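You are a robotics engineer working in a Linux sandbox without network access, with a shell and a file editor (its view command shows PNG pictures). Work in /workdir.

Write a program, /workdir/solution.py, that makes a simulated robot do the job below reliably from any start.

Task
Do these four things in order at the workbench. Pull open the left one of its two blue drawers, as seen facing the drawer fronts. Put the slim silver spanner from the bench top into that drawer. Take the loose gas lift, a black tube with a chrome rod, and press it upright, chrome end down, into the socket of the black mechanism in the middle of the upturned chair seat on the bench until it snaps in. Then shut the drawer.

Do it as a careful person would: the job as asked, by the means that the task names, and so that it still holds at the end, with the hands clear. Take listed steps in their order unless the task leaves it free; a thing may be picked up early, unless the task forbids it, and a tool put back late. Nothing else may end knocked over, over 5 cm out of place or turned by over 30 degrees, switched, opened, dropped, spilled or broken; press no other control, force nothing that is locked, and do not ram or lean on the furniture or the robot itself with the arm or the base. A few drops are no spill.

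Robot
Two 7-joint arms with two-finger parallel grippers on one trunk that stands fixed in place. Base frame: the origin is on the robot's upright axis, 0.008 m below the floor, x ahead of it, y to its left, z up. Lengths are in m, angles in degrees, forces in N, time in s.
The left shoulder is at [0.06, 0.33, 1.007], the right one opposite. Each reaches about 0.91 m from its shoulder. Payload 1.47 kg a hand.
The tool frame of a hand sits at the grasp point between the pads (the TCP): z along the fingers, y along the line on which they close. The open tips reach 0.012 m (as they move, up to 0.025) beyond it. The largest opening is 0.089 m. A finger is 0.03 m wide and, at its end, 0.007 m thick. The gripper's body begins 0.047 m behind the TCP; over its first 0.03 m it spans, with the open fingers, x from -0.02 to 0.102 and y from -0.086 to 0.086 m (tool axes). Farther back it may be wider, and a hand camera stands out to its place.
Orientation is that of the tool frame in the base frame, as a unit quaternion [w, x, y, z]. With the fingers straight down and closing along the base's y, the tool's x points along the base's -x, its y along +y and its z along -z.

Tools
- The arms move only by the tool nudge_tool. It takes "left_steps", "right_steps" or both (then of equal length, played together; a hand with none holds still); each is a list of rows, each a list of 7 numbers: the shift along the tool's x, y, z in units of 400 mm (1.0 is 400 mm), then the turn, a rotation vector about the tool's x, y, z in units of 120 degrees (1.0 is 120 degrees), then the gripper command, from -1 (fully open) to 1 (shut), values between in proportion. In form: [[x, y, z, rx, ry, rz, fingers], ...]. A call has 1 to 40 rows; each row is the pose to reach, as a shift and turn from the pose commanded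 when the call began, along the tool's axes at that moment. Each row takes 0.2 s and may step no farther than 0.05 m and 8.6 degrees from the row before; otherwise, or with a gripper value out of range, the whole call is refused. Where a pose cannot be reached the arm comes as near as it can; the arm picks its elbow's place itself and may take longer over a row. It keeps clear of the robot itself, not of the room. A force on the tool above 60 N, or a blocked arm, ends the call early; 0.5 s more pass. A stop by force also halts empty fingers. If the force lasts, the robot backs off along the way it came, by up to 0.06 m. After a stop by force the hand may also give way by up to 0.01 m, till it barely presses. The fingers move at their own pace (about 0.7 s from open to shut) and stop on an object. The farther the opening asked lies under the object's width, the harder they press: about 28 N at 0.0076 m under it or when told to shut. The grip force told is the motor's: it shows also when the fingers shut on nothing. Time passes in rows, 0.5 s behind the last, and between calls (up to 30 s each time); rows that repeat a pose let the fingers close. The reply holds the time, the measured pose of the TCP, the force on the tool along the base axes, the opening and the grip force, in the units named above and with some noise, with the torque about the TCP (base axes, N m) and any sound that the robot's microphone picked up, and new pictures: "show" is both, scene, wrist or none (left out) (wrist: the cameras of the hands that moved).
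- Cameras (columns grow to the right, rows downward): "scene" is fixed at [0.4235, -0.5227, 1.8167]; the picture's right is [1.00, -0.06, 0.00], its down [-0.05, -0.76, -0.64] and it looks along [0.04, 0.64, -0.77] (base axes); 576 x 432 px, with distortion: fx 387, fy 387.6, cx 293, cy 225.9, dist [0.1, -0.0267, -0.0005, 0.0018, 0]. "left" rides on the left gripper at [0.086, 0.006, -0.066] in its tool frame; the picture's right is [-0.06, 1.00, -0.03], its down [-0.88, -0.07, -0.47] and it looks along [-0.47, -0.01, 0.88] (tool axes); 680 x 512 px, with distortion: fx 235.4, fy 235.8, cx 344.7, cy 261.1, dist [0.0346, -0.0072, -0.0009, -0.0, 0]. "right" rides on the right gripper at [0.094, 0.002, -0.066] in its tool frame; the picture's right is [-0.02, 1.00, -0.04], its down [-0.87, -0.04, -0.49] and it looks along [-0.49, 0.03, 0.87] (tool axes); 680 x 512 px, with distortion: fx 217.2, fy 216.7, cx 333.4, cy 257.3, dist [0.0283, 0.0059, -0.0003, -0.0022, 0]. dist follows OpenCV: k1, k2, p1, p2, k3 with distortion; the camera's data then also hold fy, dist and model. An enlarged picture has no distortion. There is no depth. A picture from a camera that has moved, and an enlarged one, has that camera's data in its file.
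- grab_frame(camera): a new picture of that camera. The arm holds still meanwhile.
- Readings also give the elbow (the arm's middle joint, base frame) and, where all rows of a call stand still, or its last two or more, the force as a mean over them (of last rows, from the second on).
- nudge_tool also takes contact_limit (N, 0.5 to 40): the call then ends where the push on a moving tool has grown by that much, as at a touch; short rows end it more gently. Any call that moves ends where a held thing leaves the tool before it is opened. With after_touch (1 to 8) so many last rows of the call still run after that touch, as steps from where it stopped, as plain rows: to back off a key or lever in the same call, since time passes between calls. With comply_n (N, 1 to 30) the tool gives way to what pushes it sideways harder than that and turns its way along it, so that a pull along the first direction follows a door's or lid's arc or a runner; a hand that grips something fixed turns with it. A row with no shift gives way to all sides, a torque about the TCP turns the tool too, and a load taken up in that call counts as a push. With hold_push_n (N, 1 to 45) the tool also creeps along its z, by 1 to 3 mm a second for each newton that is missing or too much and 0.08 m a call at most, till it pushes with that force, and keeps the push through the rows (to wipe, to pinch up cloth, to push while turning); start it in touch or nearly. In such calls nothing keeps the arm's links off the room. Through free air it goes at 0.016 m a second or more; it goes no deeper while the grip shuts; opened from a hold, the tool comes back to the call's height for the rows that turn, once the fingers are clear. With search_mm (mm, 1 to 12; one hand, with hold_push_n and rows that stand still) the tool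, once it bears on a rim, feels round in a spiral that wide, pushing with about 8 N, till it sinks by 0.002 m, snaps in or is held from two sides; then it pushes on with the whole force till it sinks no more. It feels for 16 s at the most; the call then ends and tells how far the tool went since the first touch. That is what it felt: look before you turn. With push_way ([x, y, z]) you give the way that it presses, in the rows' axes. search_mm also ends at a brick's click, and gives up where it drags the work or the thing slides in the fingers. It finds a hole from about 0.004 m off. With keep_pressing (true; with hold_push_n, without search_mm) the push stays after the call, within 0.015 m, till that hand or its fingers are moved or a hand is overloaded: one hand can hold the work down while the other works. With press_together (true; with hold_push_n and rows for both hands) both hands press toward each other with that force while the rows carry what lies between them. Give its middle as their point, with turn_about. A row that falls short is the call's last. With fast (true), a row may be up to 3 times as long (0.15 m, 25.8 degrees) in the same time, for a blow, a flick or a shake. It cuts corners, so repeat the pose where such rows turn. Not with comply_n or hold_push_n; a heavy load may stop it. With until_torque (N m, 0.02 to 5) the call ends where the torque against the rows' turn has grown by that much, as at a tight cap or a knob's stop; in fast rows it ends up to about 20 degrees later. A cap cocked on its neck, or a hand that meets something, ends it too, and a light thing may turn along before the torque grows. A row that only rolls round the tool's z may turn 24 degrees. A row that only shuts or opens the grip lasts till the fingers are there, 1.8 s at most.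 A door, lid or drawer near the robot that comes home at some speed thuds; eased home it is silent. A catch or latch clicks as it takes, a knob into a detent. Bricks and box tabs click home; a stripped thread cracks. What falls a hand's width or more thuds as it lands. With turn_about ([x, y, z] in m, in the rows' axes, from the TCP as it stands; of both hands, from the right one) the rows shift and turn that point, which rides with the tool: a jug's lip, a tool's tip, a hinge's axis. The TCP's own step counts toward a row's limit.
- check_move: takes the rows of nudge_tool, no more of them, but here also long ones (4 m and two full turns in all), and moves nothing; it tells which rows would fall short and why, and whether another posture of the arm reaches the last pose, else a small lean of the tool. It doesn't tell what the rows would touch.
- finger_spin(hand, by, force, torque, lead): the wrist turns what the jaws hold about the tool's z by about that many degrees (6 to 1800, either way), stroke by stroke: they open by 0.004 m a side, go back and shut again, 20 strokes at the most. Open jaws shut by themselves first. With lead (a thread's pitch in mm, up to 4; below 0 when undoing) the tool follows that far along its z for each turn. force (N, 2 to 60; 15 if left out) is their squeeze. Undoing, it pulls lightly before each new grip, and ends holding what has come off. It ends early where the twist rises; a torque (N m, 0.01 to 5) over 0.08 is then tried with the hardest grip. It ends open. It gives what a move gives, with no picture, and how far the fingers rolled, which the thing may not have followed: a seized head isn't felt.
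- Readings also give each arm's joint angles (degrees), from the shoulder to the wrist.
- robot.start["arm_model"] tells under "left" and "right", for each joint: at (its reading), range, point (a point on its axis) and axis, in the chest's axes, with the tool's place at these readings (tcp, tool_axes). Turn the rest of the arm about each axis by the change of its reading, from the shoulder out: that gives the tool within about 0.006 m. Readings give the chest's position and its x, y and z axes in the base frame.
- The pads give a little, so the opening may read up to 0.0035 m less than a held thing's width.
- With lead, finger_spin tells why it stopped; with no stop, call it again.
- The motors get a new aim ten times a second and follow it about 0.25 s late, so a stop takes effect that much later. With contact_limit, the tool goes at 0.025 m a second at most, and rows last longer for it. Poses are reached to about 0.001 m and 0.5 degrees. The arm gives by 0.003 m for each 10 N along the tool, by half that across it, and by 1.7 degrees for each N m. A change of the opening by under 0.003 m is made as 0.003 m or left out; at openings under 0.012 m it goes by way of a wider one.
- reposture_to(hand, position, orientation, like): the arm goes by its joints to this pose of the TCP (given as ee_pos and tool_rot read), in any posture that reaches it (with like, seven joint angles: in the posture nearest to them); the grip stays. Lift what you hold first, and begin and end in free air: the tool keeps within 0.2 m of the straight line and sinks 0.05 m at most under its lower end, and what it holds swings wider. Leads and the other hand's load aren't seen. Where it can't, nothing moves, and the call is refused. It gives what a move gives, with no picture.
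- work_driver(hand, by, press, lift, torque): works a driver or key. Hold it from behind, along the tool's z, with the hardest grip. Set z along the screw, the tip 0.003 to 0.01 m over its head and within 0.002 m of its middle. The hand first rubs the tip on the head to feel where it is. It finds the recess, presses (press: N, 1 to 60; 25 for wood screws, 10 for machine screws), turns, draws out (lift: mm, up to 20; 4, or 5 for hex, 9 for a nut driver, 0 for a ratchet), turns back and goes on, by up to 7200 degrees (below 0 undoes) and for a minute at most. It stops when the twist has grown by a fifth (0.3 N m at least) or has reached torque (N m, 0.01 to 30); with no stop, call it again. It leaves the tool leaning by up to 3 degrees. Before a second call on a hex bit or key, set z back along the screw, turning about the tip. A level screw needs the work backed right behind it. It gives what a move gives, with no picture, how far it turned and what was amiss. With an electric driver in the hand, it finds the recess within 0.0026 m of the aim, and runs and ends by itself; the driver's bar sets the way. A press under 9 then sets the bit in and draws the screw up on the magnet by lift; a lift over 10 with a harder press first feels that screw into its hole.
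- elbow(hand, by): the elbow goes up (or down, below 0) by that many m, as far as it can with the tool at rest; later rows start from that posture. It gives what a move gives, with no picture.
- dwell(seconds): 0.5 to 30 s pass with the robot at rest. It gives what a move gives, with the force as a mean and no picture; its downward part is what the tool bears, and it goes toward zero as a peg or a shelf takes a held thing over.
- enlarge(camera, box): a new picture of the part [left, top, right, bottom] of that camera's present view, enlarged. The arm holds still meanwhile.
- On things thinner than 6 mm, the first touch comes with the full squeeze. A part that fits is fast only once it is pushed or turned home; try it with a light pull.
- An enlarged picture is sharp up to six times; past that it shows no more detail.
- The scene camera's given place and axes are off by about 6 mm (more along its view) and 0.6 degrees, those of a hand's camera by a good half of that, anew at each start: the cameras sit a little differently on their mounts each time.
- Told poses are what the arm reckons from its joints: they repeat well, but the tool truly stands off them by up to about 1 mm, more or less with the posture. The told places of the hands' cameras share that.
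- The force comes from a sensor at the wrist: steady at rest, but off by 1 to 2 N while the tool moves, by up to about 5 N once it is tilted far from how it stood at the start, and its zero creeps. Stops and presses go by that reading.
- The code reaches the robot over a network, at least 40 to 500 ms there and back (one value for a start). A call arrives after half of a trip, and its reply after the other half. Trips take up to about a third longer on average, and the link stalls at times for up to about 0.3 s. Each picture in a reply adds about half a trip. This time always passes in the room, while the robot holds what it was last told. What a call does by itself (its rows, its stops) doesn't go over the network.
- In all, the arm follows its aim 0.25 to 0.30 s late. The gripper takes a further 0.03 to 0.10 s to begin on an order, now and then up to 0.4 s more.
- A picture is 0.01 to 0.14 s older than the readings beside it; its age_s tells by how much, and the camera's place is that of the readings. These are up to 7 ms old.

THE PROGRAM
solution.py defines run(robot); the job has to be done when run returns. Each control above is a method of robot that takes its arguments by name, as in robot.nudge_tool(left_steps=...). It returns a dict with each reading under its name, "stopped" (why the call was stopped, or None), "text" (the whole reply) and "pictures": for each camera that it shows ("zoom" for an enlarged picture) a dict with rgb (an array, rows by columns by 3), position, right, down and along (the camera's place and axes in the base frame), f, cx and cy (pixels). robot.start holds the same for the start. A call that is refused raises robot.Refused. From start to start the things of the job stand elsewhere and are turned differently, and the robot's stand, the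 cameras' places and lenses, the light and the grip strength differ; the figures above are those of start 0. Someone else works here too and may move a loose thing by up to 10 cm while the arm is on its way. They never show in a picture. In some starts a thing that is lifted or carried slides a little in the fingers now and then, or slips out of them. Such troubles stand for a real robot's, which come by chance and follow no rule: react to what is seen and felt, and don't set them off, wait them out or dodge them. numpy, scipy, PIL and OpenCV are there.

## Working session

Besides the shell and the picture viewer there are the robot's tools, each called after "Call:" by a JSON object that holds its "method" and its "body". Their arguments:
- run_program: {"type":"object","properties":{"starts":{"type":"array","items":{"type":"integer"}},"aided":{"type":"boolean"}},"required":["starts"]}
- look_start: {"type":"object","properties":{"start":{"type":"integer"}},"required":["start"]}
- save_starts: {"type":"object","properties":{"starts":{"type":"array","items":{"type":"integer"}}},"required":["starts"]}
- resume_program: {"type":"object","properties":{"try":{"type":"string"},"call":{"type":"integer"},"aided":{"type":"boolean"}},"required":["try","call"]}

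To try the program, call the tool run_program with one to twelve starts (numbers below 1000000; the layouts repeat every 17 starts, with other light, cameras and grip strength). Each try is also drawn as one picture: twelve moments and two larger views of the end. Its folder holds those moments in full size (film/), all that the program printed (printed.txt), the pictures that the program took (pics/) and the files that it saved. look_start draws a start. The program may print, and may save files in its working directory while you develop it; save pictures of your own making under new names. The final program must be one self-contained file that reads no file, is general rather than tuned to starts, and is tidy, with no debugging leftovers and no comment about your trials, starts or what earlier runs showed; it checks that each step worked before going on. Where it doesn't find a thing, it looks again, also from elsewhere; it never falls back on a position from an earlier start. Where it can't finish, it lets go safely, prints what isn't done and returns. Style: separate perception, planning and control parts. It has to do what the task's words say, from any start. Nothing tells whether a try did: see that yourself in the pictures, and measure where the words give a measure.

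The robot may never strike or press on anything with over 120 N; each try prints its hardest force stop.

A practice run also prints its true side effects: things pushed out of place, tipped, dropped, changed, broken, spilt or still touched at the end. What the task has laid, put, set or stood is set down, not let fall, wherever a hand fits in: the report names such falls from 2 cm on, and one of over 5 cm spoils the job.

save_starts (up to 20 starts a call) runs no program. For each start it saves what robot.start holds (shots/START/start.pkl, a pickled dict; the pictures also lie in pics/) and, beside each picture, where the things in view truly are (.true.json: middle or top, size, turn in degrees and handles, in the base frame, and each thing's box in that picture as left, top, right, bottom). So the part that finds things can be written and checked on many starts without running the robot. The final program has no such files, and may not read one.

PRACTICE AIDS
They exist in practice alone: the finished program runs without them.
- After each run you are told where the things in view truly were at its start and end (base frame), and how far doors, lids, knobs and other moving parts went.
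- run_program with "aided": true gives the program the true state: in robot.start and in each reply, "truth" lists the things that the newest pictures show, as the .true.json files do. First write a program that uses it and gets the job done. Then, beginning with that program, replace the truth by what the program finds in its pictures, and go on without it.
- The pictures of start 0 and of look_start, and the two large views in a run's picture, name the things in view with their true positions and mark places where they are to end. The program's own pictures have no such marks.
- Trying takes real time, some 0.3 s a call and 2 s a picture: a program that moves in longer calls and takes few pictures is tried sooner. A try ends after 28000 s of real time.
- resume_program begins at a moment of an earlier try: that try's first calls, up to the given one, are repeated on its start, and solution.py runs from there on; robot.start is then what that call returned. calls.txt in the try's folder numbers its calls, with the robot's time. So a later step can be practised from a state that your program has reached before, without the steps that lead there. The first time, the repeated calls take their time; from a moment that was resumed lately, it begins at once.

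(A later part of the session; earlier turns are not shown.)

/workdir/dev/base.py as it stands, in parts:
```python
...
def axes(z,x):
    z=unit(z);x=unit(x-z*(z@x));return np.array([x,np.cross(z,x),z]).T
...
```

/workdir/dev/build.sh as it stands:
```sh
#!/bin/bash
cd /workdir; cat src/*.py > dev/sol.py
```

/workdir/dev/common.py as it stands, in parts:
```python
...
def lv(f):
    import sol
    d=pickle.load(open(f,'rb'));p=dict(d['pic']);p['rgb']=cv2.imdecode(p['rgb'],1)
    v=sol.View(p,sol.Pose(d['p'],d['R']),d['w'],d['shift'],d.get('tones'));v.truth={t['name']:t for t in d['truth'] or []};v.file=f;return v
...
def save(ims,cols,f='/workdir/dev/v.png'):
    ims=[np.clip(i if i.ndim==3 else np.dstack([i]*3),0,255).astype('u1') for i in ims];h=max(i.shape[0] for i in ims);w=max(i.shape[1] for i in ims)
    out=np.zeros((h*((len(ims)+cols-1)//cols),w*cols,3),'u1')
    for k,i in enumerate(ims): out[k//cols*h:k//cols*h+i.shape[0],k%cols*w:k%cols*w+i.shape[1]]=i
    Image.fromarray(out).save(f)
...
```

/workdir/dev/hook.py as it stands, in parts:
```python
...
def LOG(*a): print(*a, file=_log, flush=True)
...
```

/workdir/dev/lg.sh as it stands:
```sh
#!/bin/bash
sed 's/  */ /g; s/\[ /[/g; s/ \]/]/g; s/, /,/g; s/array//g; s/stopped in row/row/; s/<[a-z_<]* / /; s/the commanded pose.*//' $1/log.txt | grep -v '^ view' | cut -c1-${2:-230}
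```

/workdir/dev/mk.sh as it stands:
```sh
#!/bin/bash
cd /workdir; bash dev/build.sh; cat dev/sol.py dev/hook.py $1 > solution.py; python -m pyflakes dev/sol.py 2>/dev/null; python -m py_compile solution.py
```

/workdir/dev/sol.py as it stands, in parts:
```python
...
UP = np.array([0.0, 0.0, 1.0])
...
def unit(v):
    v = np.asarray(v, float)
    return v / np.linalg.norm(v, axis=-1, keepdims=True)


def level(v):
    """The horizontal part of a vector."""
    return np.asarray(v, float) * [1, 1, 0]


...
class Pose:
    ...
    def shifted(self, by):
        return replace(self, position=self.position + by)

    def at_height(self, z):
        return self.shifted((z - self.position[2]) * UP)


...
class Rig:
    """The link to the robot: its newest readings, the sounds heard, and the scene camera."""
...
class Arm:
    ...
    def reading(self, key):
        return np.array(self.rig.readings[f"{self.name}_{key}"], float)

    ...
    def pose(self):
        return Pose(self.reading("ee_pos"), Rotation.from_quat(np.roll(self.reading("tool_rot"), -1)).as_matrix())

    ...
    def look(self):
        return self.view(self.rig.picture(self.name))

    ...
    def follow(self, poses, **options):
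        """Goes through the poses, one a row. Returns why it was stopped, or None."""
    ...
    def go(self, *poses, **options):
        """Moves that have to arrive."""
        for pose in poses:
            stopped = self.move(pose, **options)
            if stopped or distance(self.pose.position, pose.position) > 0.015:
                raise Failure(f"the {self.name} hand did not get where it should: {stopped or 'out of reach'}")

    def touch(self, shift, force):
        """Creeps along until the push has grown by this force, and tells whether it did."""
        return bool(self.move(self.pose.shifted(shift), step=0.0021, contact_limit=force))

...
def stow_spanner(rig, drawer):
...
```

```bash
cd /workdir && bash dev/lg.sh runs/012_start0 250 | tail -42; tail -30 runs/012_start0/calls.txt | cut -c1-150
```

```text
113.4 travel l rep [0.4519,0.6403,1.3071] F [0.3,-3.0,0.9] T [0.17,0.07,0.39] w 0.0884 q [-19,-27,-18,112,8,40,-19] 
119.0 go l nud [0.6993,0.545,1.1256] F [0.0,-3.7,1.2] T [0.05,0.11,0.57] w 0.0884 q [118,-18,-125,118,30,-29,-38] 
121.2 go l nud [0.8115,0.5829,1.1565] F [-0.1,-4.0,0.8] T [0.02,0.06,0.63] w 0.0884 q [146,-36,-147,82,41,-22,-56] 
125.3 go l nud [0.5561,0.4983,1.2767] F [0.1,-3.5,0.8] T [0.05,0.06,0.55] w 0.0884 q [-41,-28,25,128,57,4,-46] 
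EST socket [0.8599157301559454,0.596719346243519,1.0276511785688855]
128.1 travel l rep [0.568,0.1531,1.0568] F [-0.4,-0.9,-0.4] T [0.1,-0.09,0.08] w 0.0884 q [7,-7,12,118,2,43,-2] 
133.9 travel l rep [0.6916,0.1932,1.0377] F [-0.2,0.0,-0.2] T [0.01,-0.03,0.0] w 0.0884 q [11,41,3,47,-2,92,-39] 
136.1 go l nud [0.6923,0.1941,0.8728] F [-0.1,0.2,-0.1] T [-0.03,-0.02,0.0] w 0.0884 q [10,40,3,76,-2,64,-38] 
140.5 go l nud [0.6919,0.1917,0.8337] F [0.3,0.4,-0.2] T [-0.06,0.04,-0.01] w 0.0884 q [10,43,3,78,-2,60,-38] 
143.3 go l nud [0.6924,0.1904,0.7842] F [0.5,0.1,0.2] T [-0.01,0.06,0.0] w 0.0884 q [12,47,1,79,0,54,-39] 
145.2 grip l nud [0.6924,0.1906,0.7838] F [1.1,-0.3,-0.2] T [0.08,0.03,-0.03] w 0.0497 q [12,47,1,79,0,54,-39] 
147.5 go l nud [0.6924,0.1906,0.8233] F [-0.2,0.3,-9.8] T [-0.12,-0.08,-0.01] w 0.0497 q [12,43,1,78,-1,58,-38] 
149.7 go l nud [0.6923,0.1908,0.9573] F [0.0,0.3,-9.2] T [-0.11,-0.08,-0.01] w 0.0497 q [12,38,1,66,-1,77,-38] 
156.9 go l nud [0.6901,0.1919,1.2748] F [-0.6,-3.7,-9.7] T [-0.04,-0.08,0.67] w 0.0497 q [-61,8,81,117,15,-30,-21] 
held Bar(point=([-0.0226,-0. ,0.0017]),along=([1.,0.,-0.])) Bar(point=([-0.0226,0.0002,0.0047]),along=([1. ,0.003,-0.002]))
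161.7 go l nud [0.6935,0.5409,1.2732] F [-0.4,-4.1,-8.3] T [-0.09,0.1,0.65] w 0.0497 q [-73,13,67,111,23,-30,-32] 
held Bar(point=([-0.0226,0.0002,0.0047]),along=([1. ,0.003,-0.002])) Bar(point=([-0.0226,0.0002,0.0043]),along=([1. ,0.0042,-0.0045]))
165.3 go l nud [0.8552,0.5962,1.2665] F [-0.2,-4.1,-8.2] T [-0.09,0.14,0.64] w 0.0497 q [-14,45,3,50,48,-8,-50] 
held Bar(point=([-0.0226,0.0002,0.0043]),along=([1. ,0.0042,-0.0045])) Bar(point=([-0.0226,-0. ,0.0044]),along=([1. ,0.0009,-0.0024]))
167.7 go l nud [0.8561,0.595,1.2379] F [-0.1,-3.8,-8.3] T [-0.09,0.11,0.63] w 0.0497 q [-21,46,20,54,44,-15,-57] 
held Bar(point=([-0.0226,-0. ,0.0044]),along=([1. ,0.0009,-0.0024])) Bar(point=([-0.0226,-0.0001,0.0049]),along=([1. ,0.0008,-0.003]))
169.2 go l nud [0.8553,0.5947,1.2324] F [-0.7,-4.2,-8.3] T [-0.1,0.11,0.63] w 0.0497 q [-23,46,24,55,42,-17,-58] 
175.2 touch l nud [0.8555,0.595,1.1869] F [0.0,-4.1,-1.7] T [-0.14,0.03,0.61] w 0.0497 q [-34,52,45,61,32,-26,-64] row 27 (left hand): the force on the tool changed by as much as was asked; 
depth [0.0001 -0.0001 -0.0374]
176.9 touch l nud [0.8549,0.5946,1.1871] F [0.7,-4.4,-1.0] T [-0.17,-0.09,0.64] w 0.0497 q [-34,52,46,62,31,-26,-64] row 5 (left hand): the force on the tool changed by as much as was asked; 
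178.6 touch l nud [0.8549,0.5945,1.1871] F [0.5,-4.2,-1.0] T [-0.16,-0.06,0.61] w 0.0497 q [-34,52,45,62,31,-26,-63] row 5 (left hand): the force on the tool changed by as much as was asked; 
180.1 touch l nud [0.8552,0.5946,1.1871] F [0.1,-4.0,-0.9] T [-0.14,-0.04,0.58] w 0.0497 q [-34,52,45,62,31,-26,-63] row 5 (left hand): the force on the tool changed by as much as was asked; 
181.7 touch l nud [0.8552,0.5947,1.1871] F [0.2,-4.3,-0.7] T [-0.14,0.01,0.62] w 0.0497 q [-34,52,44,62,31,-26,-63] row 5 (left hand): the force on the tool changed by as much as was asked; 
183.3 touch l nud [0.8551,0.5946,1.1871] F [0.4,-4.1,-0.7] T [-0.18,-0.02,0.6] w 0.0497 q [-34,52,44,62,31,-26,-62] row 5 (left hand): the force on the tool changed by as much as was asked; 
185.1 touch l nud [0.8552,0.5945,1.1871] F [0.2,-3.9,-0.7] T [-0.12,0.04,0.61] w 0.0497 q [-34,52,44,62,31,-26,-62] row 5 (left hand): the force on the tool changed by as much as was asked; 
186.8 touch l nud [0.8552,0.5942,1.1872] F [0.0,-4.1,-0.4] T [-0.11,0.04,0.66] w 0.0497 q [-34,52,44,62,31,-26,-62] row 5 (left hand): the force on the tool changed by as much as was asked; 
188.3 touch l nud [0.8551,0.5946,1.1872] F [0.1,-4.3,-0.8] T [-0.13,0.0,0.63] w 0.0497 q [-34,52,44,62,31,-26,-62] row 5 (left hand): the force on the tool changed by as much as was asked; 
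189.9 touch l nud [0.8552,0.5944,1.1872] F [0.3,-4.0,-0.8] T [-0.12,0.02,0.63] w 0.0497 q [-33,52,43,62,31,-26,-61] row 5 (left hand): the force on the tool changed by as much as was asked; 
191.5 __exit__ l nud [0.8558,0.5963,1.23] F [-0.7,-3.8,-8.4] T [-0.08,0.07,0.6] w 0.0497 q [-24,47,26,54,45,-17,-62] 
192.3 __exit__ l nud [0.8553,0.5948,1.2401] F [-0.2,-3.6,-7.7] T [-0.1,0.17,0.59] w 0.0497 q [-21,46,19,53,48,-15,-61] 
193.3 __exit__ l nud [0.8566,0.5958,1.264] F [-0.4,-3.9,-8.5] T [-0.09,0.08,0.63] w 0.0497 q [-13,46,1,49,51,-8,-52] 
196.6 __exit__ l nud [0.693,0.5423,1.2747] F [-0.5,-3.7,-8.4] T [-0.1,0.11,0.58] w 0.0497 q [-80,19,80,109,32,-32,-47] 
202.6 __exit__ l nud [0.6905,0.1915,1.2735] F [-0.9,-3.3,-9.8] T [-0.04,-0.07,0.62] w 0.0497 q [-61,16,89,115,29,-32,-42] 
209.0 __exit__ l nud [0.6942,0.1895,0.9576] F [-0.5,0.4,-9.3] T [-0.12,-0.14,0.0] w 0.0497 q [-12,45,43,64,-29,82,-25] 
212.7 __exit__ l nud [0.693,0.19,0.8228] F [-0.3,0.3,-9.3] T [-0.11,-0.1,0.0] w 0.0497 q [-14,51,41,77,-34,64,-21] 
217.6 touch l nud [0.6918,0.191,0.7853] F [-0.7,0.5,-7.4] T [-0.1,-0.08,0.0] w 0.0497 q [-14,54,39,78,-35,60,-21] row 22 (left hand): the force on the tool changed by as much as was asked; 
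218.9 grip l nud [0.6921,0.1909,0.7855] F [-0.7,0.4,0.0] T [-0.06,-0.11,0.0] w 0.0889 q [-14,54,39,78,-35,60,-21] 
78 156.9 s nudge_tool
79 157.0 s grab_frame
80 161.7 s nudge_tool
81 161.7 s grab_frame
82 165.3 s nudge_tool
83 165.4 s grab_frame
84 167.7 s nudge_tool
85 167.8 s grab_frame
86 169.2 s nudge_tool
87 175.2 s nudge_tool
88 175.3 s grab_frame
89 176.9 s nudge_tool
90 178.6 s nudge_tool
91 180.1 s nudge_tool
92 181.7 s nudge_tool
93 183.3 s nudge_tool
94 185.1 s nudge_tool
95 186.8 s nudge_tool
96 188.3 s nudge_tool
97 189.9 s nudge_tool
98 190.0 s grab_frame
99 191.5 s nudge_tool
100 192.3 s nudge_tool
101 193.3 s nudge_tool
102 196.6 s nudge_tool
103 202.6 s nudge_tool
104 209.0 s nudge_tool
105 212.7 s nudge_tool
106 217.6 s nudge_tool
107 218.9 s nudge_tool
```

```bash
cd /workdir && cat src/20_view.py src/22_bench.py src/24_things.py src/25_seat.py src/26_socket.py
```

```text
# ======================================================================================================
# Perception
# ======================================================================================================

def brightness(rgb):
    return np.log(rgb.mean(-1) + 8)


def warmth(rgb):
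    return np.log((rgb[..., 0] + rgb[..., 1] + 16) / (2 * rgb[..., 2] + 16))


def blur(image, sigma):
    return cv2.GaussianBlur(np.asarray(image, np.float32), (0, 0), sigma)


def ramp(value, zero_at, one_at):
    return np.clip((value - zero_at) / (one_at - zero_at), 0, 1).astype(np.float32)


def opened(mask, rows, columns):
    return cv2.morphologyEx(mask.astype(np.uint8), cv2.MORPH_OPEN, np.ones((rows, columns), np.uint8)) > 0


def pick(image, pixels):
    """The image's values at fractional (column, row) places."""
    return ndimage.map_coordinates(image, [pixels[..., 1], pixels[..., 0]], order=1, mode="nearest")


class Sheet:
    """A raster on a plane in the room, on which pictures can be compared in true size."""

    def __init__(self, origin, first, second, first_range, second_range, cell):
        self.origin, self.first, self.second, self.cell = origin, first, second, cell
        self.a, self.b = np.meshgrid(np.arange(*first_range, cell), np.arange(*second_range, cell))
        self.points = origin + self.a[..., None] * first + self.b[..., None] * second

    @classmethod
    def around(cls, centre, half, cell):
        return cls(centre, heading(0), heading(90), (-half, half), (-half, half), cell)

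    def direction(self, degrees):
        return np.cos(np.radians(degrees)) * self.first + np.sin(np.radians(degrees)) * self.second

    def stencil(self, half, degrees=0.0):
        """Coordinates along and across a direction, for drawing a template of this sheet's scale."""
        steps = np.arange(-int(half / self.cell), int(half / self.cell) + 1) * self.cell
        a, b = np.meshgrid(steps, steps)
        c, s = heading(degrees)[:2]
        return c * a + s * b, c * b - s * a


def correlate(image, template):
    return cv2.filter2D(np.asarray(image, np.float32), -1, np.asarray(template, np.float32),
                        borderType=cv2.BORDER_CONSTANT)


def share(mask):
    """A template that takes the mean over a mask."""
    return mask / max(mask.sum(), 1)


def peak(score):
    return np.unravel_index(np.argmax(score), score.shape)


def match_shape(mask, sheet, shape, degrees):
    """For each place on a sheet, how well a long thing fits the mask there (1 at best).

    A shape is a list of stretches: from, to, the half width that the thing fills, and the half widths
    between which both sides are free.
    """
    along, across = sheet.stencil(np.abs(shape).max() + 0.01, degrees)
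    scores = []
    for first, last, filled, inner, outer in shape:
        stretch = (along > first) & (along < last)
        inside, *sides = (correlate(mask - 0.5, share(stretch & (across > a) & (across < b)))
                          for a, b in ((-filled, filled), (inner, outer), (-outer, -inner)))
        scores.append(np.clip(inside - np.maximum(*sides), 0, 1))
    return np.prod(scores, 0) ** (1 / len(shape))


class View:
    """A picture with its camera and that camera's tones; of a hand, also its pose and its mount's correction."""

    def __init__(self, picture, hand=None, opening=FULL_OPENING, mount_shift=(0, 0, 0), tones=None):
        self.rgb = np.asarray(picture["rgb"], np.float32)
        self.hand = hand
        self.position = np.array(picture["position"], float)
        self.axes = np.column_stack([picture["right"], picture["down"], picture["along"]])
        self.focal = np.array([picture["f"], picture.get("fy", picture["f"])], float)
        self.centre = np.array([picture["cx"], picture["cy"]], float)
        self.dist = np.array(picture.get("dist", np.zeros(5)), float)
        self.size = np.array(self.rgb.shape[1::-1])
        self.free = np.ones(self.rgb.shape[:2], np.uint8)
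        if hand is not None:
            self.position += hand.axes @ mount_shift
            self._mask_own_hand(opening)
        self.tones = tones or self._wood_and_grey()

    def _wood_and_grey(self):
        """The warmth that this camera gives to the bench's wood and to the room's greys."""
        rgb = blur(self.rgb, 3)[::4, ::4]
        values = warmth(rgb)[(self.free[::4, ::4] > 0) & (rgb.mean(-1) > np.percentile(rgb.mean(-1), 35))]
        grey, wood = np.percentile(values, [15, 90])
        for _ in range(5):
            warm = values > (grey + wood) / 2
            grey, wood = np.median(values[~warm]), np.median(values[warm])
        return wood, grey

    def _mask_own_hand(self, opening):
        gap, tip = opening / 2, tip_reach(opening)
        parts = [grid([-0.03, 0.03], [-0.09, 0.09], [-0.041, -0.06])]
        for side in (-1, 1):
            parts.append(grid([-0.018, 0.018], side * (gap + np.array([-0.002, 0.011])), [tip + 0.002, -0.05]))
            parts.append(np.vstack([grid([-0.02, 0.022], side * (gap + np.array([0, 0.028])), [tip - 0.038]),
                                    grid([-0.02, 0.022], side * (gap + np.array([0, 0.075])), [-0.05])]))
        for part in parts:
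            outline = cv2.convexHull(self.project(self.hand.to_base(part)).astype(np.int32))
            cv2.fillConvexPoly(self.free, outline, 0)

    def project(self, points):
        local = (np.asarray(points, float) - self.position) @ self.axes
        depth = np.maximum(local[..., 2], 1e-3)
        x, y = local[..., 0] / depth, local[..., 1] / depth
        k1, k2, p1, p2, k3 = self.dist
        r2 = x * x + y * y
        gain = 1 + r2 * (k1 + r2 * (k2 + r2 * k3))
        bent = np.stack([x * gain + 2 * p1 * x * y + p2 * (r2 + 2 * x * x),
                         y * gain + 2 * p2 * x * y + p1 * (r2 + 2 * y * y)], -1)
        return np.where((r2 < 4)[..., None], bent, np.stack([x, y], -1)) * self.focal + self.centre

    def on(self, points):
        """The colours at a raster of points, and which of the points the picture shows."""
        pixels = np.clip(self.project(points), -9, 9999).astype(np.float32)
        rgb = cv2.remap(self.rgb, pixels, None, cv2.INTER_LINEAR, borderMode=cv2.BORDER_REPLICATE)
        return rgb, cv2.remap(self.free, pixels, None, cv2.INTER_NEAREST) > 0

    def woodiness(self, points):
        """Like `on`, for the warmth on a scale from grey (0) to wood (1); blue lies below zero."""
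        rgb, seen = self.on(points)
        wood, grey = self.tones
        return (blur(warmth(rgb), 1) - grey) / (wood - grey), seen

    def normals(self, points, along, outward):
        """The pixels of points on an outline, and the outline's outward normals in the picture."""
        pixels = self.project(points)
        normals = unit(self.project(points + 1e-4 * along) - pixels)[..., ::-1] * [1, -1]
        away = self.project(points + 1e-4 * outward) - pixels
        return pixels, normals * np.sign((normals * away).sum(-1, keepdims=True))

    def edges(self, pixels, normals, reach, ceiling=255):
        """The steepest dark-to-light step along each normal, and its contrast; the ceiling cuts off glints."""
        steps = np.arange(-reach - 3, reach + 3.01, 0.25)
        light = np.minimum(self.rgb.mean(-1), ceiling)
        profiles = pick(light, pixels[:, None] + steps[:, None] * normals[:, None])
        slopes = ndimage.gaussian_filter1d(profiles, 3, axis=1, order=1)
        rows, best = np.arange(len(pixels)), 12 + np.argmax(slopes[:, 12:-12], 1)
        before, at, after = (slopes[rows, best + k] for k in (-1, 0, 1))
        fine = np.clip(0.5 * (after - before) / np.maximum(2 * at - before - after, 1e-6), -1, 1)
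        contrast = np.log((profiles[rows, best + 10] + 8) / (profiles[rows, best - 10] + 8))
        return pixels + (steps[best] + 0.25 * fine)[:, None] * normals, contrast


def finger_outline():
    """Points on the outline of the open fingers as their camera sees it: place, tangent, outward."""
    gap, tip, half = FULL_OPENING / 2, tip_reach(FULL_OPENING), FINGER_HALF_WIDTH
    back = gap + FINGER_THICKNESS
    lines = [((-0.011, gap, tip), (0.011, gap, tip), (0, -1, 1), 12),
             ((-half, gap, tip - 0.004), (-half, gap, tip - 0.03), (-1, -1, 0), 14),
             ((half, back, tip - 0.002), (half, back, tip - 0.010), (1, 1, 0), 8),
             ((half, gap + 0.003, tip), (half, back - 0.0015, tip), (1, 0, 1), 4)]
    rows = [np.array([point, unit(np.subtract(b, a)), outward]) * [1, side, 1]
            for side in (-1, 1) for a, b, outward, count in lines for point in span(a, b, count)]
    return np.array(rows).transpose(1, 0, 2)


def find_mount_shift(views):
    """How far a hand's camera truly stands from its told place (tool axes), judged by its open fingers."""
    points, along, outward = finger_outline()
    steps = np.arange(-0.013, 0.0131, 0.001)
    shifts = grid(steps, steps, steps)
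    score, normals = -10 * np.linalg.norm(shifts, axis=1) ** 2, []
    for view in views:
        axes = view.hand.axes
        normals.append(view.normals(view.hand.to_base(points), along @ axes.T, outward @ axes.T)[1])
        pixels = view.project(view.hand.to_base(points - shifts[:, None]))
        light = blur(brightness(view.rgb), 0.8)
        step = pick(light, pixels + 1.5 * normals[-1]) - pick(light, pixels - 1.5 * normals[-1])
        score += np.tanh(np.maximum(step, -0.5 * step) / 0.5).mean(1) / len(views)
    if score.max() < 0.3:
        return None
    guess = shifts[np.argmax(score)]
    found = [view.edges(view.project(view.hand.to_base(points - guess)), normal, 3)
             for view, normal in zip(views, normals)]

    def misfit(shift):
        return np.concatenate([
            ((view.project(view.hand.to_base(points - shift)) - edge) * normal).sum(1)[contrast > 0.2]
            for view, normal, (edge, contrast) in zip(views, normals, found)])

    return least_squares(misfit, guess, loss="soft_l1", f_scale=0.5, x_scale=1e-3).x


def find_top_height(views):
    """The height at which the cameras agree best about the wooden top and the flat things on it."""
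    heights, scores = np.arange(0.55, 0.95, 0.005), []
    for z in heights:
        sheet = Sheet(z * UP, heading(0), heading(90), (0.2, 1.2), (-0.7, 0.9), 0.006)
        details = []
        for view in views:
            rgb, seen = view.on(sheet.points)
            light = brightness(rgb)
            detail = blur(light, 1) - blur(light, 3)
            wooden = blur(seen & (warmth(rgb) > np.mean(view.tones)), 5) > 0.55
            details.append(np.tanh(detail / 0.05) * (wooden & (blur(seen, 3) > 0.97)))
        scores.append(sum((a * b).sum() for i, a in enumerate(details) for b in details[:i]))
    return heights[np.argmax(ndimage.gaussian_filter1d(np.array(scores), 1))]


def find_bench(views):
    """The bench's frame, roughly: the top's height, and its front edge as the cameras outline it."""
    top = find_top_height(views)
    sheet = Sheet(top * UP, heading(0), heading(90), (0.2, 1.2), (-0.7, 0.9), 0.003)
    votes, looks = 0, 0
    for view in views:
        wood, seen = view.woodiness(sheet.points)
        votes, looks = votes + ramp(wood, 0.3, 0.7) * seen, looks + seen
    wooden = (2 * votes - 1.6 * looks)[looks > 0]
    points = sheet.points[looks > 0]
    offsets = np.arange(-1.5, 1.5, sheet.cell)
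    step = np.repeat([1.0, -1.0], 15)

    def best_edge(angles):
        sums = [np.histogram(points @ heading(a), offsets, weights=wooden)[0] for a in angles]
        score = np.array([np.convolve(s, step, "same") for s in sums]) * (offsets[:-1] > 0.2)
        row, column = peak(score)
        return angles[row], offsets[column], score.max() * sheet.cell / 15

    angle = best_edge(np.arange(-90, 90, 2.0))[0]
    angle, offset, strength = best_edge(angle + np.arange(-3, 3, 0.2))
    return Bench.facing(offset * heading(angle) + top * UP, heading(angle)) if strength > 1 else None


def blue_fronts(view, sheet):
    """The mask of the blue drawer fronts on an upright sheet."""
    wood, seen = view.woodiness(sheet.points)
    return opened(seen & (wood < -0.45), int(0.012 / sheet.cell), int(0.04 / sheet.cell))


def find_left_drawer(view, bench):
    """The middle of the leftmost blue drawer front, roughly."""
    sheet = Sheet(bench.to_base([0, 0.015, 0]), bench.right, UP, (-1, 1.2), (-0.2, 0), 0.004)
    blue = blue_fronts(view, sheet)
    columns = np.flatnonzero(opened(blue.any(0)[None], 1, int(0.12 / sheet.cell)))
    if not len(columns):
        return None
    return bench.to_base([sheet.a[0, columns[0]] + DRAWER_WIDTH / 2, 0.015, sheet.b[blue].mean()])


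def sight_handle(view, bench, near):
    """Where the line of sight to the middle of the handle's bar meets the upright plane through `near`."""
    sheet = Sheet(near, bench.right, UP, (-0.2, 0.2), (-0.12, 0.12), 0.001)
    wood, seen = view.woodiness(sheet.points)
    blue = np.percentile(wood[seen], 10) if seen.any() else 0
    if blue > -0.4:
        return None
    _, forward, down = bench.to_local(near) - bench.to_local(view.position)
    half = HANDLE_RADIUS * np.hypot(forward, down) / forward
    shape = [(-HANDLE_LENGTH / 2, HANDLE_LENGTH / 2, half, half, 2 * half)]
    grey = ramp(wood, 0.65 * blue, 0.25 * blue) * ramp(wood, 0.8, 0.4)
    score = match_shape(np.where(seen, grey, 0.5), sheet, shape, 0)
    return sheet.points[peak(score)] if score.max() > 0.35 else None


def find_handle(views, bench, near):
    """The middle of the handle's bar, from views at different heights."""
    sighted = [sight_handle(view, bench, near) for view in views]
    if any(point is None for point in sighted):
        return None
    sights = [unit(point - view.position) for point, view in zip(sighted, views)]
    planes = [unit(np.cross(sight, bench.right)) for sight in sights] + [0.01 * np.cross(sights[0], UP)]
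    offsets = [plane @ point for plane, point in zip(planes, sighted + sighted[:1])]
    return np.linalg.lstsq(np.array(planes), offsets, rcond=None)[0]


def refine_bench(view, bench, handle):
    """The bench's frame with its origin over the handle, from a view from just under the top's level."""
    edge = level(handle) + TOP_SETBACK * bench.inward + bench.top * UP
    sheet = Sheet(edge, bench.right, UP, (-0.1, 0.1), (-0.04, 0.05), 0.0005)
    wood, seen = view.woodiness(sheet.points)
    profile = np.median(ramp(wood, 0.2, 0.8) * seen, axis=1)
    fall = -ndimage.gaussian_filter1d(profile, 3, order=1) * ndimage.minimum_filter1d(seen.mean(1) > 0.6, 15)
    rise = sheet.b[np.argmax(fall), 0] if fall.max() > 0.04 else 0.0
    return Bench.facing(edge + rise * UP, bench.inward)


def find_clutter(view, drawer):
    """A sheet on the open drawer's floor, and the mask of what lies on it."""
    sheet = Sheet(drawer.position, *drawer.axes.T[:2], (-TUB_WIDTH / 2, TUB_WIDTH / 2), (0, 0.3), 0.0025)
    rgb = blur(view.on(sheet.points)[0], 0.7)
    floor = cv2.medianBlur(rgb.astype(np.uint8), 35).astype(np.float32)
    return sheet, ramp(np.abs(np.log((rgb + 8) / (floor + 8))).max(-1), 0.14, 0.26)


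SPANNER_SHAPE = [(-0.07, 0, 0.006, 0.011, 0.018), (0, 0.07, 0.006, 0.011, 0.018)]
LIFT_SHAPE = [(0, 0.13, 0.023, 0.028, 0.04), (-0.15, 0, 0.005, 0.013, 0.026)]


def find_shape(mask_of, sheet, shape, least):
    """The place and direction at which a shape fits best, first on the whole sheet and then finely."""
    for angles in (np.arange(0, 360, 4.0), np.arange(-4, 4.1, 0.25)):
        mask = mask_of(sheet)
        scores = np.array([match_shape(mask, sheet, shape, angle) for angle in angles])
        k, row, column = peak(scores)
        bar = Bar(sheet.points[row, column], sheet.direction(angles[k]))
        sheet = Sheet(bar.point, bar.along, np.cross(UP, bar.along), (-0.18, 0.18), (-0.06, 0.06), 0.001)
    return bar if scores.max() > least else None


def find_on_top(view, bench, shape, height, least, lift=None):
    """A long thing that is not of the wood's colour, with its axis so high over the top, off the lift."""
    def not_wood(sheet):
        wood, seen = view.woodiness(sheet.points)
        if lift is not None:
            along, across, _ = np.abs(lift.frame.to_local(sheet.points)).transpose(2, 0, 1)
            seen &= (along > ROD_LENGTH) | (across > TUBE_RADIUS)
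        return np.where(seen, ramp(wood, 0.75, 0.35), 0.5)

    sheet = Sheet(bench.to_base([0, 0, height]), bench.right, bench.inward, (-0.7, 0.5), (-0.1, 0.5), 0.0025)
    return find_shape(not_wood, sheet, shape, least)


def find_lift(view, bench):
    """The lying gas lift: the point where the rod leaves the tube, and the direction into the tube."""
    bar = find_on_top(view, bench, LIFT_SHAPE, TUBE_RADIUS, 0.68)
    if bar is None:
        return None
    steps = np.arange(-0.05, 0.05, 0.001)
    flanks = bar.frame.to_base(grid(steps, TUBE_RADIUS * np.array([-0.8, -0.7, 0.7, 0.8]), [0]))
    light = brightness(view.on(flanks.reshape(len(steps), -1, 3))[0]).mean(1)
    end = bar.point + steps[np.argmin(ndimage.gaussian_filter1d(light, 2, order=1))] * bar.along
    sight, flank_height = view.position - end, 0.66 * TUBE_RADIUS
    return Bar(end + flank_height * abs(sight @ bar.along) / sight[2] * bar.along, bar.along)


def find_spanner(view, bench):
    """The middle of the spanner on the bench top. The lift's rod looks much like it and is left out."""
    return find_on_top(view, bench, SPANNER_SHAPE, 0.003, 0.62, find_lift(view, bench))


def tube_outline(view, tube):
    """Points on both edges of the tube as a camera sees it, and the surface's normals there."""
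    sight = view.position - tube.point
    sight = sight - tube.along * (sight @ tube.along)
    sine = min(TUBE_RADIUS / np.linalg.norm(sight), 1)
    sides = sine * unit(sight) + np.sqrt(1 - sine ** 2) * np.outer([-1, 1], np.cross(tube.along, unit(sight)))
    axis = tube.point + np.outer(np.linspace(0.1, 0.7, 60) * TUBE_LENGTH, tube.along)
    outward = np.repeat(sides, len(axis), 0)
    return np.tile(axis, (2, 1)) + TUBE_RADIUS * outward, outward


def tube_contrast(view, light, tube):
    """How clearly the picture shows a dark tube just there (1 at best)."""
    points, outward = tube_outline(view, tube)
    pixels, normals = view.normals(points, tube.along, outward)
    step = pick(light, pixels + 3 * normals) - pick(light, pixels - 3 * normals)
    seen = view.on(points[None])[1][0]
    return np.tanh(step / 0.3)[seen].sum() / max(seen.sum(), 30)


def find_held_lift(view, expected):
    """The lift in the hand, turned and shifted from where it is expected until it fits the tube's edges."""
    hand = view.hand
    across = np.array([hand.axes[:, 1], unit(np.cross(expected.along, hand.axes[:, 1]))])

    def moved(aside, deeper, lean_aside, lean_deeper):
        return Bar(expected.point + [aside, deeper] @ across,
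                   unit(expected.along + [lean_aside, lean_deeper] @ across))

    def misfit(values):
        pixels = view.project(tube_outline(view, moved(*values))[0])
        return ((pixels - edge) * normals).sum(1)[clear]

    light = blur(brightness(view.rgb), 1)
    guesses = grid([0], np.arange(-0.016, 0.0161, 0.001), [0], np.arange(-0.4, 0.41, 0.02))
    values = max(guesses, key=lambda guess: tube_contrast(view, light, moved(*guess)))
    for reach in (7, 3):
        points, outward = tube_outline(view, moved(*values))
        pixels, normals = view.normals(points, moved(*values).along, outward)
        edge, contrast = view.edges(pixels, normals, reach)
        clear = (contrast > 0.2) & view.on(points[None])[1][0]
        if clear.reshape(2, -1).sum(1).min() < 12:
            return None
        fit = least_squares(misfit, values, loss="cauchy", f_scale=0.5, x_scale=[1e-3, 1e-3, 1e-2, 1e-2])
        values = fit.x
    return moved(*values) if np.median(np.abs(fit.fun)) < 0.6 else None


def find_seat(views, bench):
    """The middle of the seat's upper face, roughly: the big square over the bench that is dark in all views."""
    best = (0.45, None)
    for height in np.arange(0.06, 0.36, 0.02):
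        sheet = Sheet(bench.to_base([0, 0, height]), bench.right, bench.inward, (-1, 1.2), (-0.1, 1.2), 0.01)
        dark, looks = 0, 0
        for view in views:
            rgb, seen = view.on(sheet.points)
            light = rgb.mean(-1) / np.percentile(view.rgb[::4, ::4].mean(-1), 85)
            dark, looks = dark + ramp(light, 0.7, 0.5) * seen, looks + seen
        ring = np.max(np.abs(sheet.stencil(SEAT_WIDTH / 2 + 0.1)), 0)
        inside, outside = (correlate(dark, share(part)) / (correlate(looks, share(part)) + 0.1)
                           for part in (ring < SEAT_WIDTH / 2, ring >= SEAT_WIDTH / 2))
        score = (inside - 0.7 * outside) * (sheet.b > 0.15)
        if score.max() > best[0]:
            best = (score.max(), sheet.points[peak(score)])
    return best[1]


def hole_contrast(view, sheet, radius):
    """For each place on a level sheet, how much darker a disc there is than its rim."""
    rgb, seen = view.on(sheet.points)
    light = np.minimum(brightness(rgb), np.median(brightness(view.rgb[::8, ::8])))
    beyond = np.hypot(*sheet.stencil(radius + 0.004)) - radius
    template = share((beyond > 0) & (beyond < 0.003)) - share((beyond < 0) & (beyond > -10 * sheet.cell))
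    return correlate(light, template) * (correlate(seen, share(beyond < 0.003)) > 0.99)


def find_socket(views, seat):
    """The middle of the socket's mouth, roughly: the black disc that all views show over the seat's middle."""
    best = (0.3, None)
    for height in np.arange(-0.03, 0.15, 0.003):
        sheet = Sheet.around(seat + height * UP, 0.13, 0.0015)
        score = np.min([hole_contrast(view, sheet, SOCKET_RADIUS) for view in views], 0)
        if score.max() > best[0]:
            best = (score.max(), sheet.points[peak(score)])
    return best[1]


def fit_socket(views, rough):
    """The middle of the socket's mouth, where the lines of sight meet; the nearer views count for more."""
    sheet = Sheet.around(rough, 0.04, 0.00025)
    rows, values = [], []
    for view in views:
        score = np.max([hole_contrast(view, sheet, SOCKET_RADIUS * k) for k in np.arange(0.9, 1.11, 0.02)], 0)
        if score.max() < 0.3:
            return None
        sight = unit(sheet.points[peak(score)] - view.position)
        rows.append((np.eye(3) - np.outer(sight, sight)) / distance(view.hand.position, rough))
        values.append(rows[-1] @ view.position)
    return np.linalg.lstsq(np.vstack(rows), np.concatenate(values), rcond=None)[0]
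```

```bash
cd /workdir && bash dev/lg.sh runs/012_start11 220 | tail -16; grep -n "" runs/012_start11/calls.txt | tail -8; bash dev/lg.sh runs/012_start2 200 | grep -n -B3 -A2 depth; tail -28 runs/012_start2/calls.txt | head -12
cat > dev/x1.py <<'EOF'
def run(robot):
    rig = Rig(robot); arm = rig.left
    LOG(robot.start['text'])
    for force in (15, 25, 35, 45, 45):
        st = arm.follow([arm.pose] * 10, hold_push_n=force, push_way=(-UP @ arm.pose.axes).tolist())
        LOG(rig.readings['text'][:600])
        LOG(arm.pose.axes[:,0])
        if rig.sounds: break
    arm.look()
EOF
bash dev/mk.sh dev/x1.py
```

```text
40.7 rest r nud [0.4004,0.0692,0.9481] F [-0.1,-0.4,-0.6] T [0.09,-0.04,0.0] w 0.0345 q [-3,-3,49,132,-141,6,57] 
42.0 grip r nud [0.4009,0.0697,0.9478] F [-0.1,-0.4,-0.5] T [0.08,-0.03,0.01] w 0.0887 q [-3,-3,49,132,-141,6,57] 
45.7 travel r rep [0.4337,-0.3957,1.1676] F [0.0,-0.4,-0.2] T [0.05,0.0,0.02] w 0.0887 q [-8,-33,-2,120,-1,73,1] 
EST inward [0.7596422373549732,0.6503411960089338,0.0] 0.22057247856162848
48.5 travel l rep [0.3943,0.0636,0.9163] F [0.5,0.2,0.0] T [-0.02,0.07,0.01] w 0.0887 q [15,-6,30,133,-16,52,95] 
51.7 travel l rep [0.4899,0.2729,1.0469] F [0.3,0.3,0.3] T [-0.04,0.07,-0.02] w 0.0887 q [10,-27,-2,138,-2,44,1] 
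59.8 travel l rep [0.6056,0.177,1.0262] F [0.1,-0.1,0.2] T [0.01,0.01,0.0] w 0.0887 q [16,18,-1,84,0,78,62] 
62.2 go l nud [0.6053,0.1772,0.8414] F [0.3,-0.2,0.2] T [0.02,0.04,0.0] w 0.0887 q [19,26,-4,103,2,50,61] 
69.5 go l nud [0.5992,0.1719,0.8269] F [0.3,-0.3,0.1] T [0.04,0.05,0.0] w 0.036 q [19,27,-3,105,2,48,60] 
72.1 go l nud [0.5987,0.1718,0.7829] F [0.2,-0.1,0.2] T [0.01,0.04,0.01] w 0.036 q [19,31,-3,106,2,42,60] 
73.9 touch l nud [0.5991,0.1718,0.7754] F [0.2,0.1,0.4] T [-0.02,0.05,0.01] w 0.036 q [19,32,-3,106,2,41,60] row 6 (left hand): the force on the tool changed by as much as was asked; 
74.9 go l nud [0.5991,0.1719,0.7763] F [0.0,-0.3,-0.2] T [0.04,-0.01,0.0] w 0.036 q [19,32,-3,106,2,41,60] 
76.5 grip l nud [0.599,0.1719,0.7762] F [0.2,-0.1,-0.1] T [-0.02,0.07,0.01] w 0.0139 q [19,32,-3,106,2,41,60] 
78.0 go l nud [0.585,0.1576,0.7787] F [0.2,-0.1,-1.2] T [0.01,0.04,0.0] w 0.0139 q [21,30,-3,109,2,41,62] 
79.6 go l nud [0.585,0.1578,0.7995] F [0.2,0.0,-0.9] T [-0.02,0.04,0.0] w 0.0139 q [21,28,-3,108,2,43,62] 
81.8 go l nud [0.444,0.1271,0.7995] F [0.1,-0.1,-0.2] T [0.02,0.02,0.01] w 0.0 q [29,10,-1,136,0,34,73] row 7 (left hand): the held thing left the tool; 
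34:34 73.9 s nudge_tool
35:35 74.9 s nudge_tool
36:36 75.0 s grab_frame
37:37 76.5 s nudge_tool
38:38 78.0 s nudge_tool
39:39 79.6 s nudge_tool
40:40 79.8 s check_move
41:41 81.8 s nudge_tool
67-held Bar(point=([-0.0218,-0. ,0.0027]),along=([1. ,0.0029,-0.0089])) Bar(point=([-0.0218,0.0001,0.0029]),along=([1. ,0.0043,-0.0074]))
68-168.9 go l nud [0.8487,0.6714,1.2214] F [0.7,0.7,-8.4] T [-0.07,0.14,-0.04] w 0.0496 q [-6,59,-38,36,101,4,-69] 
69-174.9 touch l nud [0.8481,0.6701,1.176] F [1.0,0.1,-1.9] T [-0.11,0.17,0.05] w 0.0496 q [-6,58,-33,38,130,3,-103] row 27 (left hand): the force on the tool changed by as much as was asked; 
70:depth [-0.0005 -0.0005 -0.0396]
71-176.6 touch l nud [0.8483,0.6699,1.1759] F [0.6,0.3,-0.6] T [-0.05,0.08,-0.02] w 0.0496 q [-6,58,-33,38,130,3,-102] row 5 (left hand): the force on the tool changed by as much as was asked; 
72-178.2 touch l nud [0.8483,0.6701,1.1759] F [1.0,0.1,0.2] T [-0.09,0.12,0.02] w 0.0496 q [-6,58,-33,38,129,3,-102] row 5 (left hand): the force on the tool changed by as much as was asked; 
81 160.6 s nudge_tool
82 160.8 s grab_frame
83 164.4 s nudge_tool
84 164.5 s grab_frame
85 166.8 s nudge_tool
86 166.9 s grab_frame
87 168.9 s nudge_tool
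88 174.9 s nudge_tool
89 175.0 s grab_frame
90 176.6 s nudge_tool
91 178.2 s nudge_tool
92 179.8 s nudge_tool
```

Call:
{"method": "resume_program", "body": {"try": "012_start0", "call": 87, "aided": true}}

```text
start 0: the program ran to its end; ended at 183 s after 4 calls; force stops 0; side effects: bench mech lift tube is still touched; picture: runs/013_start0/film.png
truly, at the start (base frame, m): tool drawer middle [0.726, 0.134, 0.632], slid to 0.0 (shut 0.0, open 0.36); spanner middle [0.68, 0.037, 0.762], turned 25.0 degrees; tilt mechanism middle [0.864, 0.588, 0.992], turned -52.0 degrees
truly, at the end (base frame, m): tool drawer middle [0.542, -0.012, 0.632], slid to 0.2347 (shut 0.0, open 0.36); spanner middle [0.584, -0.13, 0.61], turned 149.0 degrees; inside of the tool drawer top [0.569, 0.01, 0.604], turned 38.0 degrees; tilt mechanism middle [0.864, 0.588, 0.992], turned -52.0 degrees; gas lift tube of the bench seat middle [0.858, 0.596, 1.273], slid to -0.0 (shut -0.1, open 0.0); gas lift middle [0.858, 0.596, 1.088], turned 110.0 degrees; tension knob of the bench seat middle [0.91, 0.53, 1.067], turned to 360.0 degrees (shut 0.0, open 1440.0); chair seat middle [0.858, 0.596, 0.93], turned -52.0 degrees; height lever of the bench seat middle [1.031, 0.727, 1.018], turned to -0.0 degrees (shut 0.0, open 7.0); left-hand loop armrest middle [0.623, 0.5, 0.883], turned -52.0 degrees
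truly, parts that move: tool drawer slides from 0 (shut) to 360 (open) mm: 0 at the start, 0 to 234.7 on the way, 234.7 at the end; gas lift tube of the bench seat slides from -100 (shut) to 0 (open) mm: -0 at the start, -0 to -0 on the way, -0 at the end; third swivel hood of the base turns from 0 (shut) to 360 (open) degrees: -0 at the start, -0 to -0 on the way, -0 at the end; third twin wheel of the base turns from 0 (shut) to 360 (open) degrees: 0 at the start, 0 to 0 on the way, 0 at the end; tension knob of the bench seat turns from 0 (shut) to 1440 (open) degrees: 360 at the start, 360 to 360 on the way, 360 at the end; turntable turns from 0 (shut) to 360 (open) degrees: -0 at the start, -0.1 to -0 on the way, -0.1 at the end; height lever of the bench seat turns from 0 (shut) to 7 (open) degrees: -0 at the start, -0 to -0 on the way, -0 at the end
```

```bash
cd /workdir && cut -c1-700 runs/013_start0/log.txt | grep -v '^right\|^chest\|^left_'
```

```text
t: 175.2
left joints allow a turn about the tool's z of: [350.0, -350.0]
stops so far: 2
stopped in row 27 (left hand): the force on the tool changed by as much as was asked; the commanded pose now lies on the row's line, as far along as the tool got
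177.8  l nud [0.8535, 0.595, 1.1867] F [0.4, -4.6, 6.0] T [-0.24, -0.02, 0.61] w 0.0497 q [-35, 52, 47, 62, 30, -27, -63]  
t: 177.8
[-0.0088  0.0014  1.    ]
180.5  l nud [0.8518, 0.5947, 1.1867] F [-0.6, -5.3, 15.8] T [-0.36, 0.08, 0.61] w 0.0497 q [-36, 53, 48, 63, 28, -28, -62]  
t: 180.5
[-0.0202  0.001   0.9998]
183.1  l nud [0.8549, 0.5946, 1.1851] F [13.6, -1.5, 24.7] T [-0.37, 0.59, 0.61] w 0.0497 q [-36, 54, 48, 62, 27, -28, -62]  {'heard': 'snap'}
t: 183.1
[-0.0219 -0.0064  0.9997]
   view v001_l_.pkl
```

```bash
cd /workdir && ls runs/012_start0/*.pkl runs/012_start11/*.pkl | xargs -n1 basename | tr '\n' ' '
cat > dev/x1.py <<'EOF'
def run(robot):
    rig = Rig(robot); arm = rig.left
    base = arm.pose; out = unit(level(base.axes[:,2])); side = np.cross(UP, out)
    for name, d in (('out', out), ('side', side)):
        for mm in (-7, -5, -3, 3, 5, 7):
            arm.go(base.shifted(d * mm / 1000), step=0.01); arm.go(base.shifted(d * mm / 1000), step=0.01)
            p0 = arm.pose
            arm.touch(-0.06 * UP, 8)
            LOG('RES', name, mm, ((p0.position - base.position) @ np.c_[out, side] * 1000).round(1), 'sank', round((base.position - arm.pose.position)[2] * 1000, 1), 'F', (arm.force @ np.c_[out, side, UP]).round(1), 'T', (arm.reading('wrist_torque') @ np.c_[out, side, UP]).round(2))
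            arm.go(arm.pose.at_height(base.position[2]), step=0.01)
    arm.look()
EOF
bash dev/mk.sh dev/x1.py
```

```text
v001_r_survey.pkl v002_l_survey.pkl v003_r_look_from-__init__.pkl v004_r_look_from-__init__.pkl v005_r__look_at_handle-_holding_handle-__enter__.pkl v006_r__look_at_handle-_holding_handle-__exit__.pkl v007_l_stow_spanner.pkl v008_l_look_for-stow_spanner.pkl v009_l_look_from-close_in-take_spanner.pkl v010_l_take_spanner-stow_spanner.pkl v011_l_stow_spanner.pkl v012_l_stow_spanner.pkl v013_l_locate_socket.pkl v014_l_look_closer-locate_socket.pkl v015_l_locate_socket.pkl v016_l_look_closer-locate_socket.pkl v017_l_look_from-locate_socket.pkl v018_l_look_closer-locate_socket.pkl v019_l_look_from-locate_socket.pkl v020_l_look_closer-locate_socket.pkl v021_l_look_for-take_lift-fit_lift.pkl v022_l_look_from-close_in-take_lift.pkl v023_l_take_lift-fit_lift.pkl v024_l_take_lift-fit_lift.pkl v025_l_fit_lift.pkl v026_l_fit_lift.pkl v027_l_fit_lift.pkl v028_l_fit_lift.pkl v029_l_fit_lift.pkl v030_l_fit_lift.pkl v031_l_fit_lift.pkl v001_r_survey.pkl v002_l_survey.pkl v003_r_look_from-__init__.pkl v004_r_look_from-__init__.pkl v005_r__look_at_handle-_holding_handle-__enter__.pkl v006_r__look_at_handle-_holding_handle-__exit__.pkl v007_l_stow_spanner.pkl v008_l_look_for-stow_spanner.pkl v009_l_look_from-close_in-take_spanner.pkl v010_l_take_spanner-stow_spanner.pkl 
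```

Call:
{"method": "resume_program", "body": {"try": "012_start0", "call": 86, "aided": true}}

```text
start 0: the program ran to its end; ended at 246 s after 49 calls; force stops 0; side effects: bench mech lift tube is still touched; picture: runs/014_start0/film.png
truly, at the start (base frame, m): tool drawer middle [0.726, 0.134, 0.632], slid to 0.0 (shut 0.0, open 0.36); spanner middle [0.68, 0.037, 0.762], turned 25.0 degrees; tilt mechanism middle [0.864, 0.588, 0.992], turned -52.0 degrees
truly, at the end (base frame, m): tool drawer middle [0.542, -0.012, 0.632], slid to 0.2347 (shut 0.0, open 0.36); spanner middle [0.584, -0.13, 0.61], turned 149.0 degrees; inside of the tool drawer top [0.569, 0.01, 0.604], turned 38.0 degrees; tilt mechanism middle [0.864, 0.588, 0.992], turned -52.0 degrees; gas lift tube of the bench seat middle [0.859, 0.603, 1.317], slid to -0.0 (shut -0.1, open 0.0); gas lift middle [0.851, 0.601, 1.132], turned 109.0 degrees; tension knob of the bench seat middle [0.91, 0.53, 1.067], turned to 360.0 degrees (shut 0.0, open 1440.0); short screw middle [0.863, 0.72, 0.966], turned -131.0 degrees; chair seat middle [0.858, 0.596, 0.93], turned -52.0 degrees; height lever of the bench seat middle [1.031, 0.727, 1.017], turned to -0.0 degrees (shut 0.0, open 7.0); left-hand loop armrest middle [0.624, 0.5, 0.883], turned -52.0 degrees
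truly, parts that move: tool drawer slides from 0 (shut) to 360 (open) mm: 0 at the start, 0 to 234.7 on the way, 234.7 at the end; gas lift tube of the bench seat slides from -100 (shut) to 0 (open) mm: -0 at the start, -0 to -0 on the way, -0 at the end; third swivel hood of the base turns from 0 (shut) to 360 (open) degrees: -0 at the start, -0 to -0 on the way, -0 at the end; third twin wheel of the base turns from 0 (shut) to 360 (open) degrees: 0 at the start, 0 to 0 on the way, 0 at the end; tension knob of the bench seat turns from 0 (shut) to 1440 (open) degrees: 360 at the start, 360 to 360 on the way, 360 at the end; turntable turns from 0 (shut) to 360 (open) degrees: -0 at the start, -0 to -0 on the way, 0 at the end; height lever of the bench seat turns from 0 (shut) to 7 (open) degrees: -0 at the start, -0 to -0 on the way, -0 at the end
```

```bash
cd /workdir && grep RES runs/014_start0/log.txt; cd dev; python -c "
from common import *
import sol
ims=[]
for r in ('012_start0','012_start2'):
    fs=sorted(glob.glob(f'/workdir/runs/{r}/v*stow_spanner.pkl'))
    for f in (fs[0],fs[-2],fs[-1]): ims.append(lv(f).rgb)
save(ims,3)
"
```

```text
RES out -7 [-6.9  0.2] sank 5.5 F [-0.9 -3.8 -2.6] T [-0.1   0.02  0.59]
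RES out -5 [-4.3 -0.4] sank 5.5 F [-0.7 -3.7 -2.6] T [-0.02  0.03  0.63]
RES out -3 [-3.6  0.6] sank 5.7 F [-1.  -3.8 -2.2] T [-0.06  0.1   0.61]
RES out 3 [3.4 0.1] sank 45.2 F [-1.2 -4.6 -1.5] T [-0.15  0.04  0.68]
RES out 5 [ 5.2 -0.3] sank 45.0 F [-1.5 -3.5 -3.5] T [-0.03  0.06  0.63]
RES out 7 [ 7.6 -0.3] sank 44.6 F [-1.8 -2.9 -3.9] T [-0.13  0.12  0.54]
RES side -7 [-0.  -6.7] sank 4.7 F [-1.  -3.6 -2. ] T [-0.17 -0.06  0.56]
RES side -5 [ 0.4 -5.3] sank 4.8 F [-1.5 -3.8 -1.9] T [-0.13  0.08  0.65]
RES side -3 [-0.2 -2.4] sank 4.8 F [-2.  -2.4 -1.3] T [0.02 0.22 0.55]
RES side 3 [0.7 3.6] sank 4.4 F [-1.5 -3.7 -2.6] T [-0.04  0.07  0.61]
RES side 5 [-0.   6.9] sank 4.3 F [-1.9 -3.5 -1.5] T [-0.05  0.17  0.56]
RES side 7 [0.2 7.3] sank 4.6 F [-1.3 -4.4 -2.3] T [-0.12 -0.    0.65]
```

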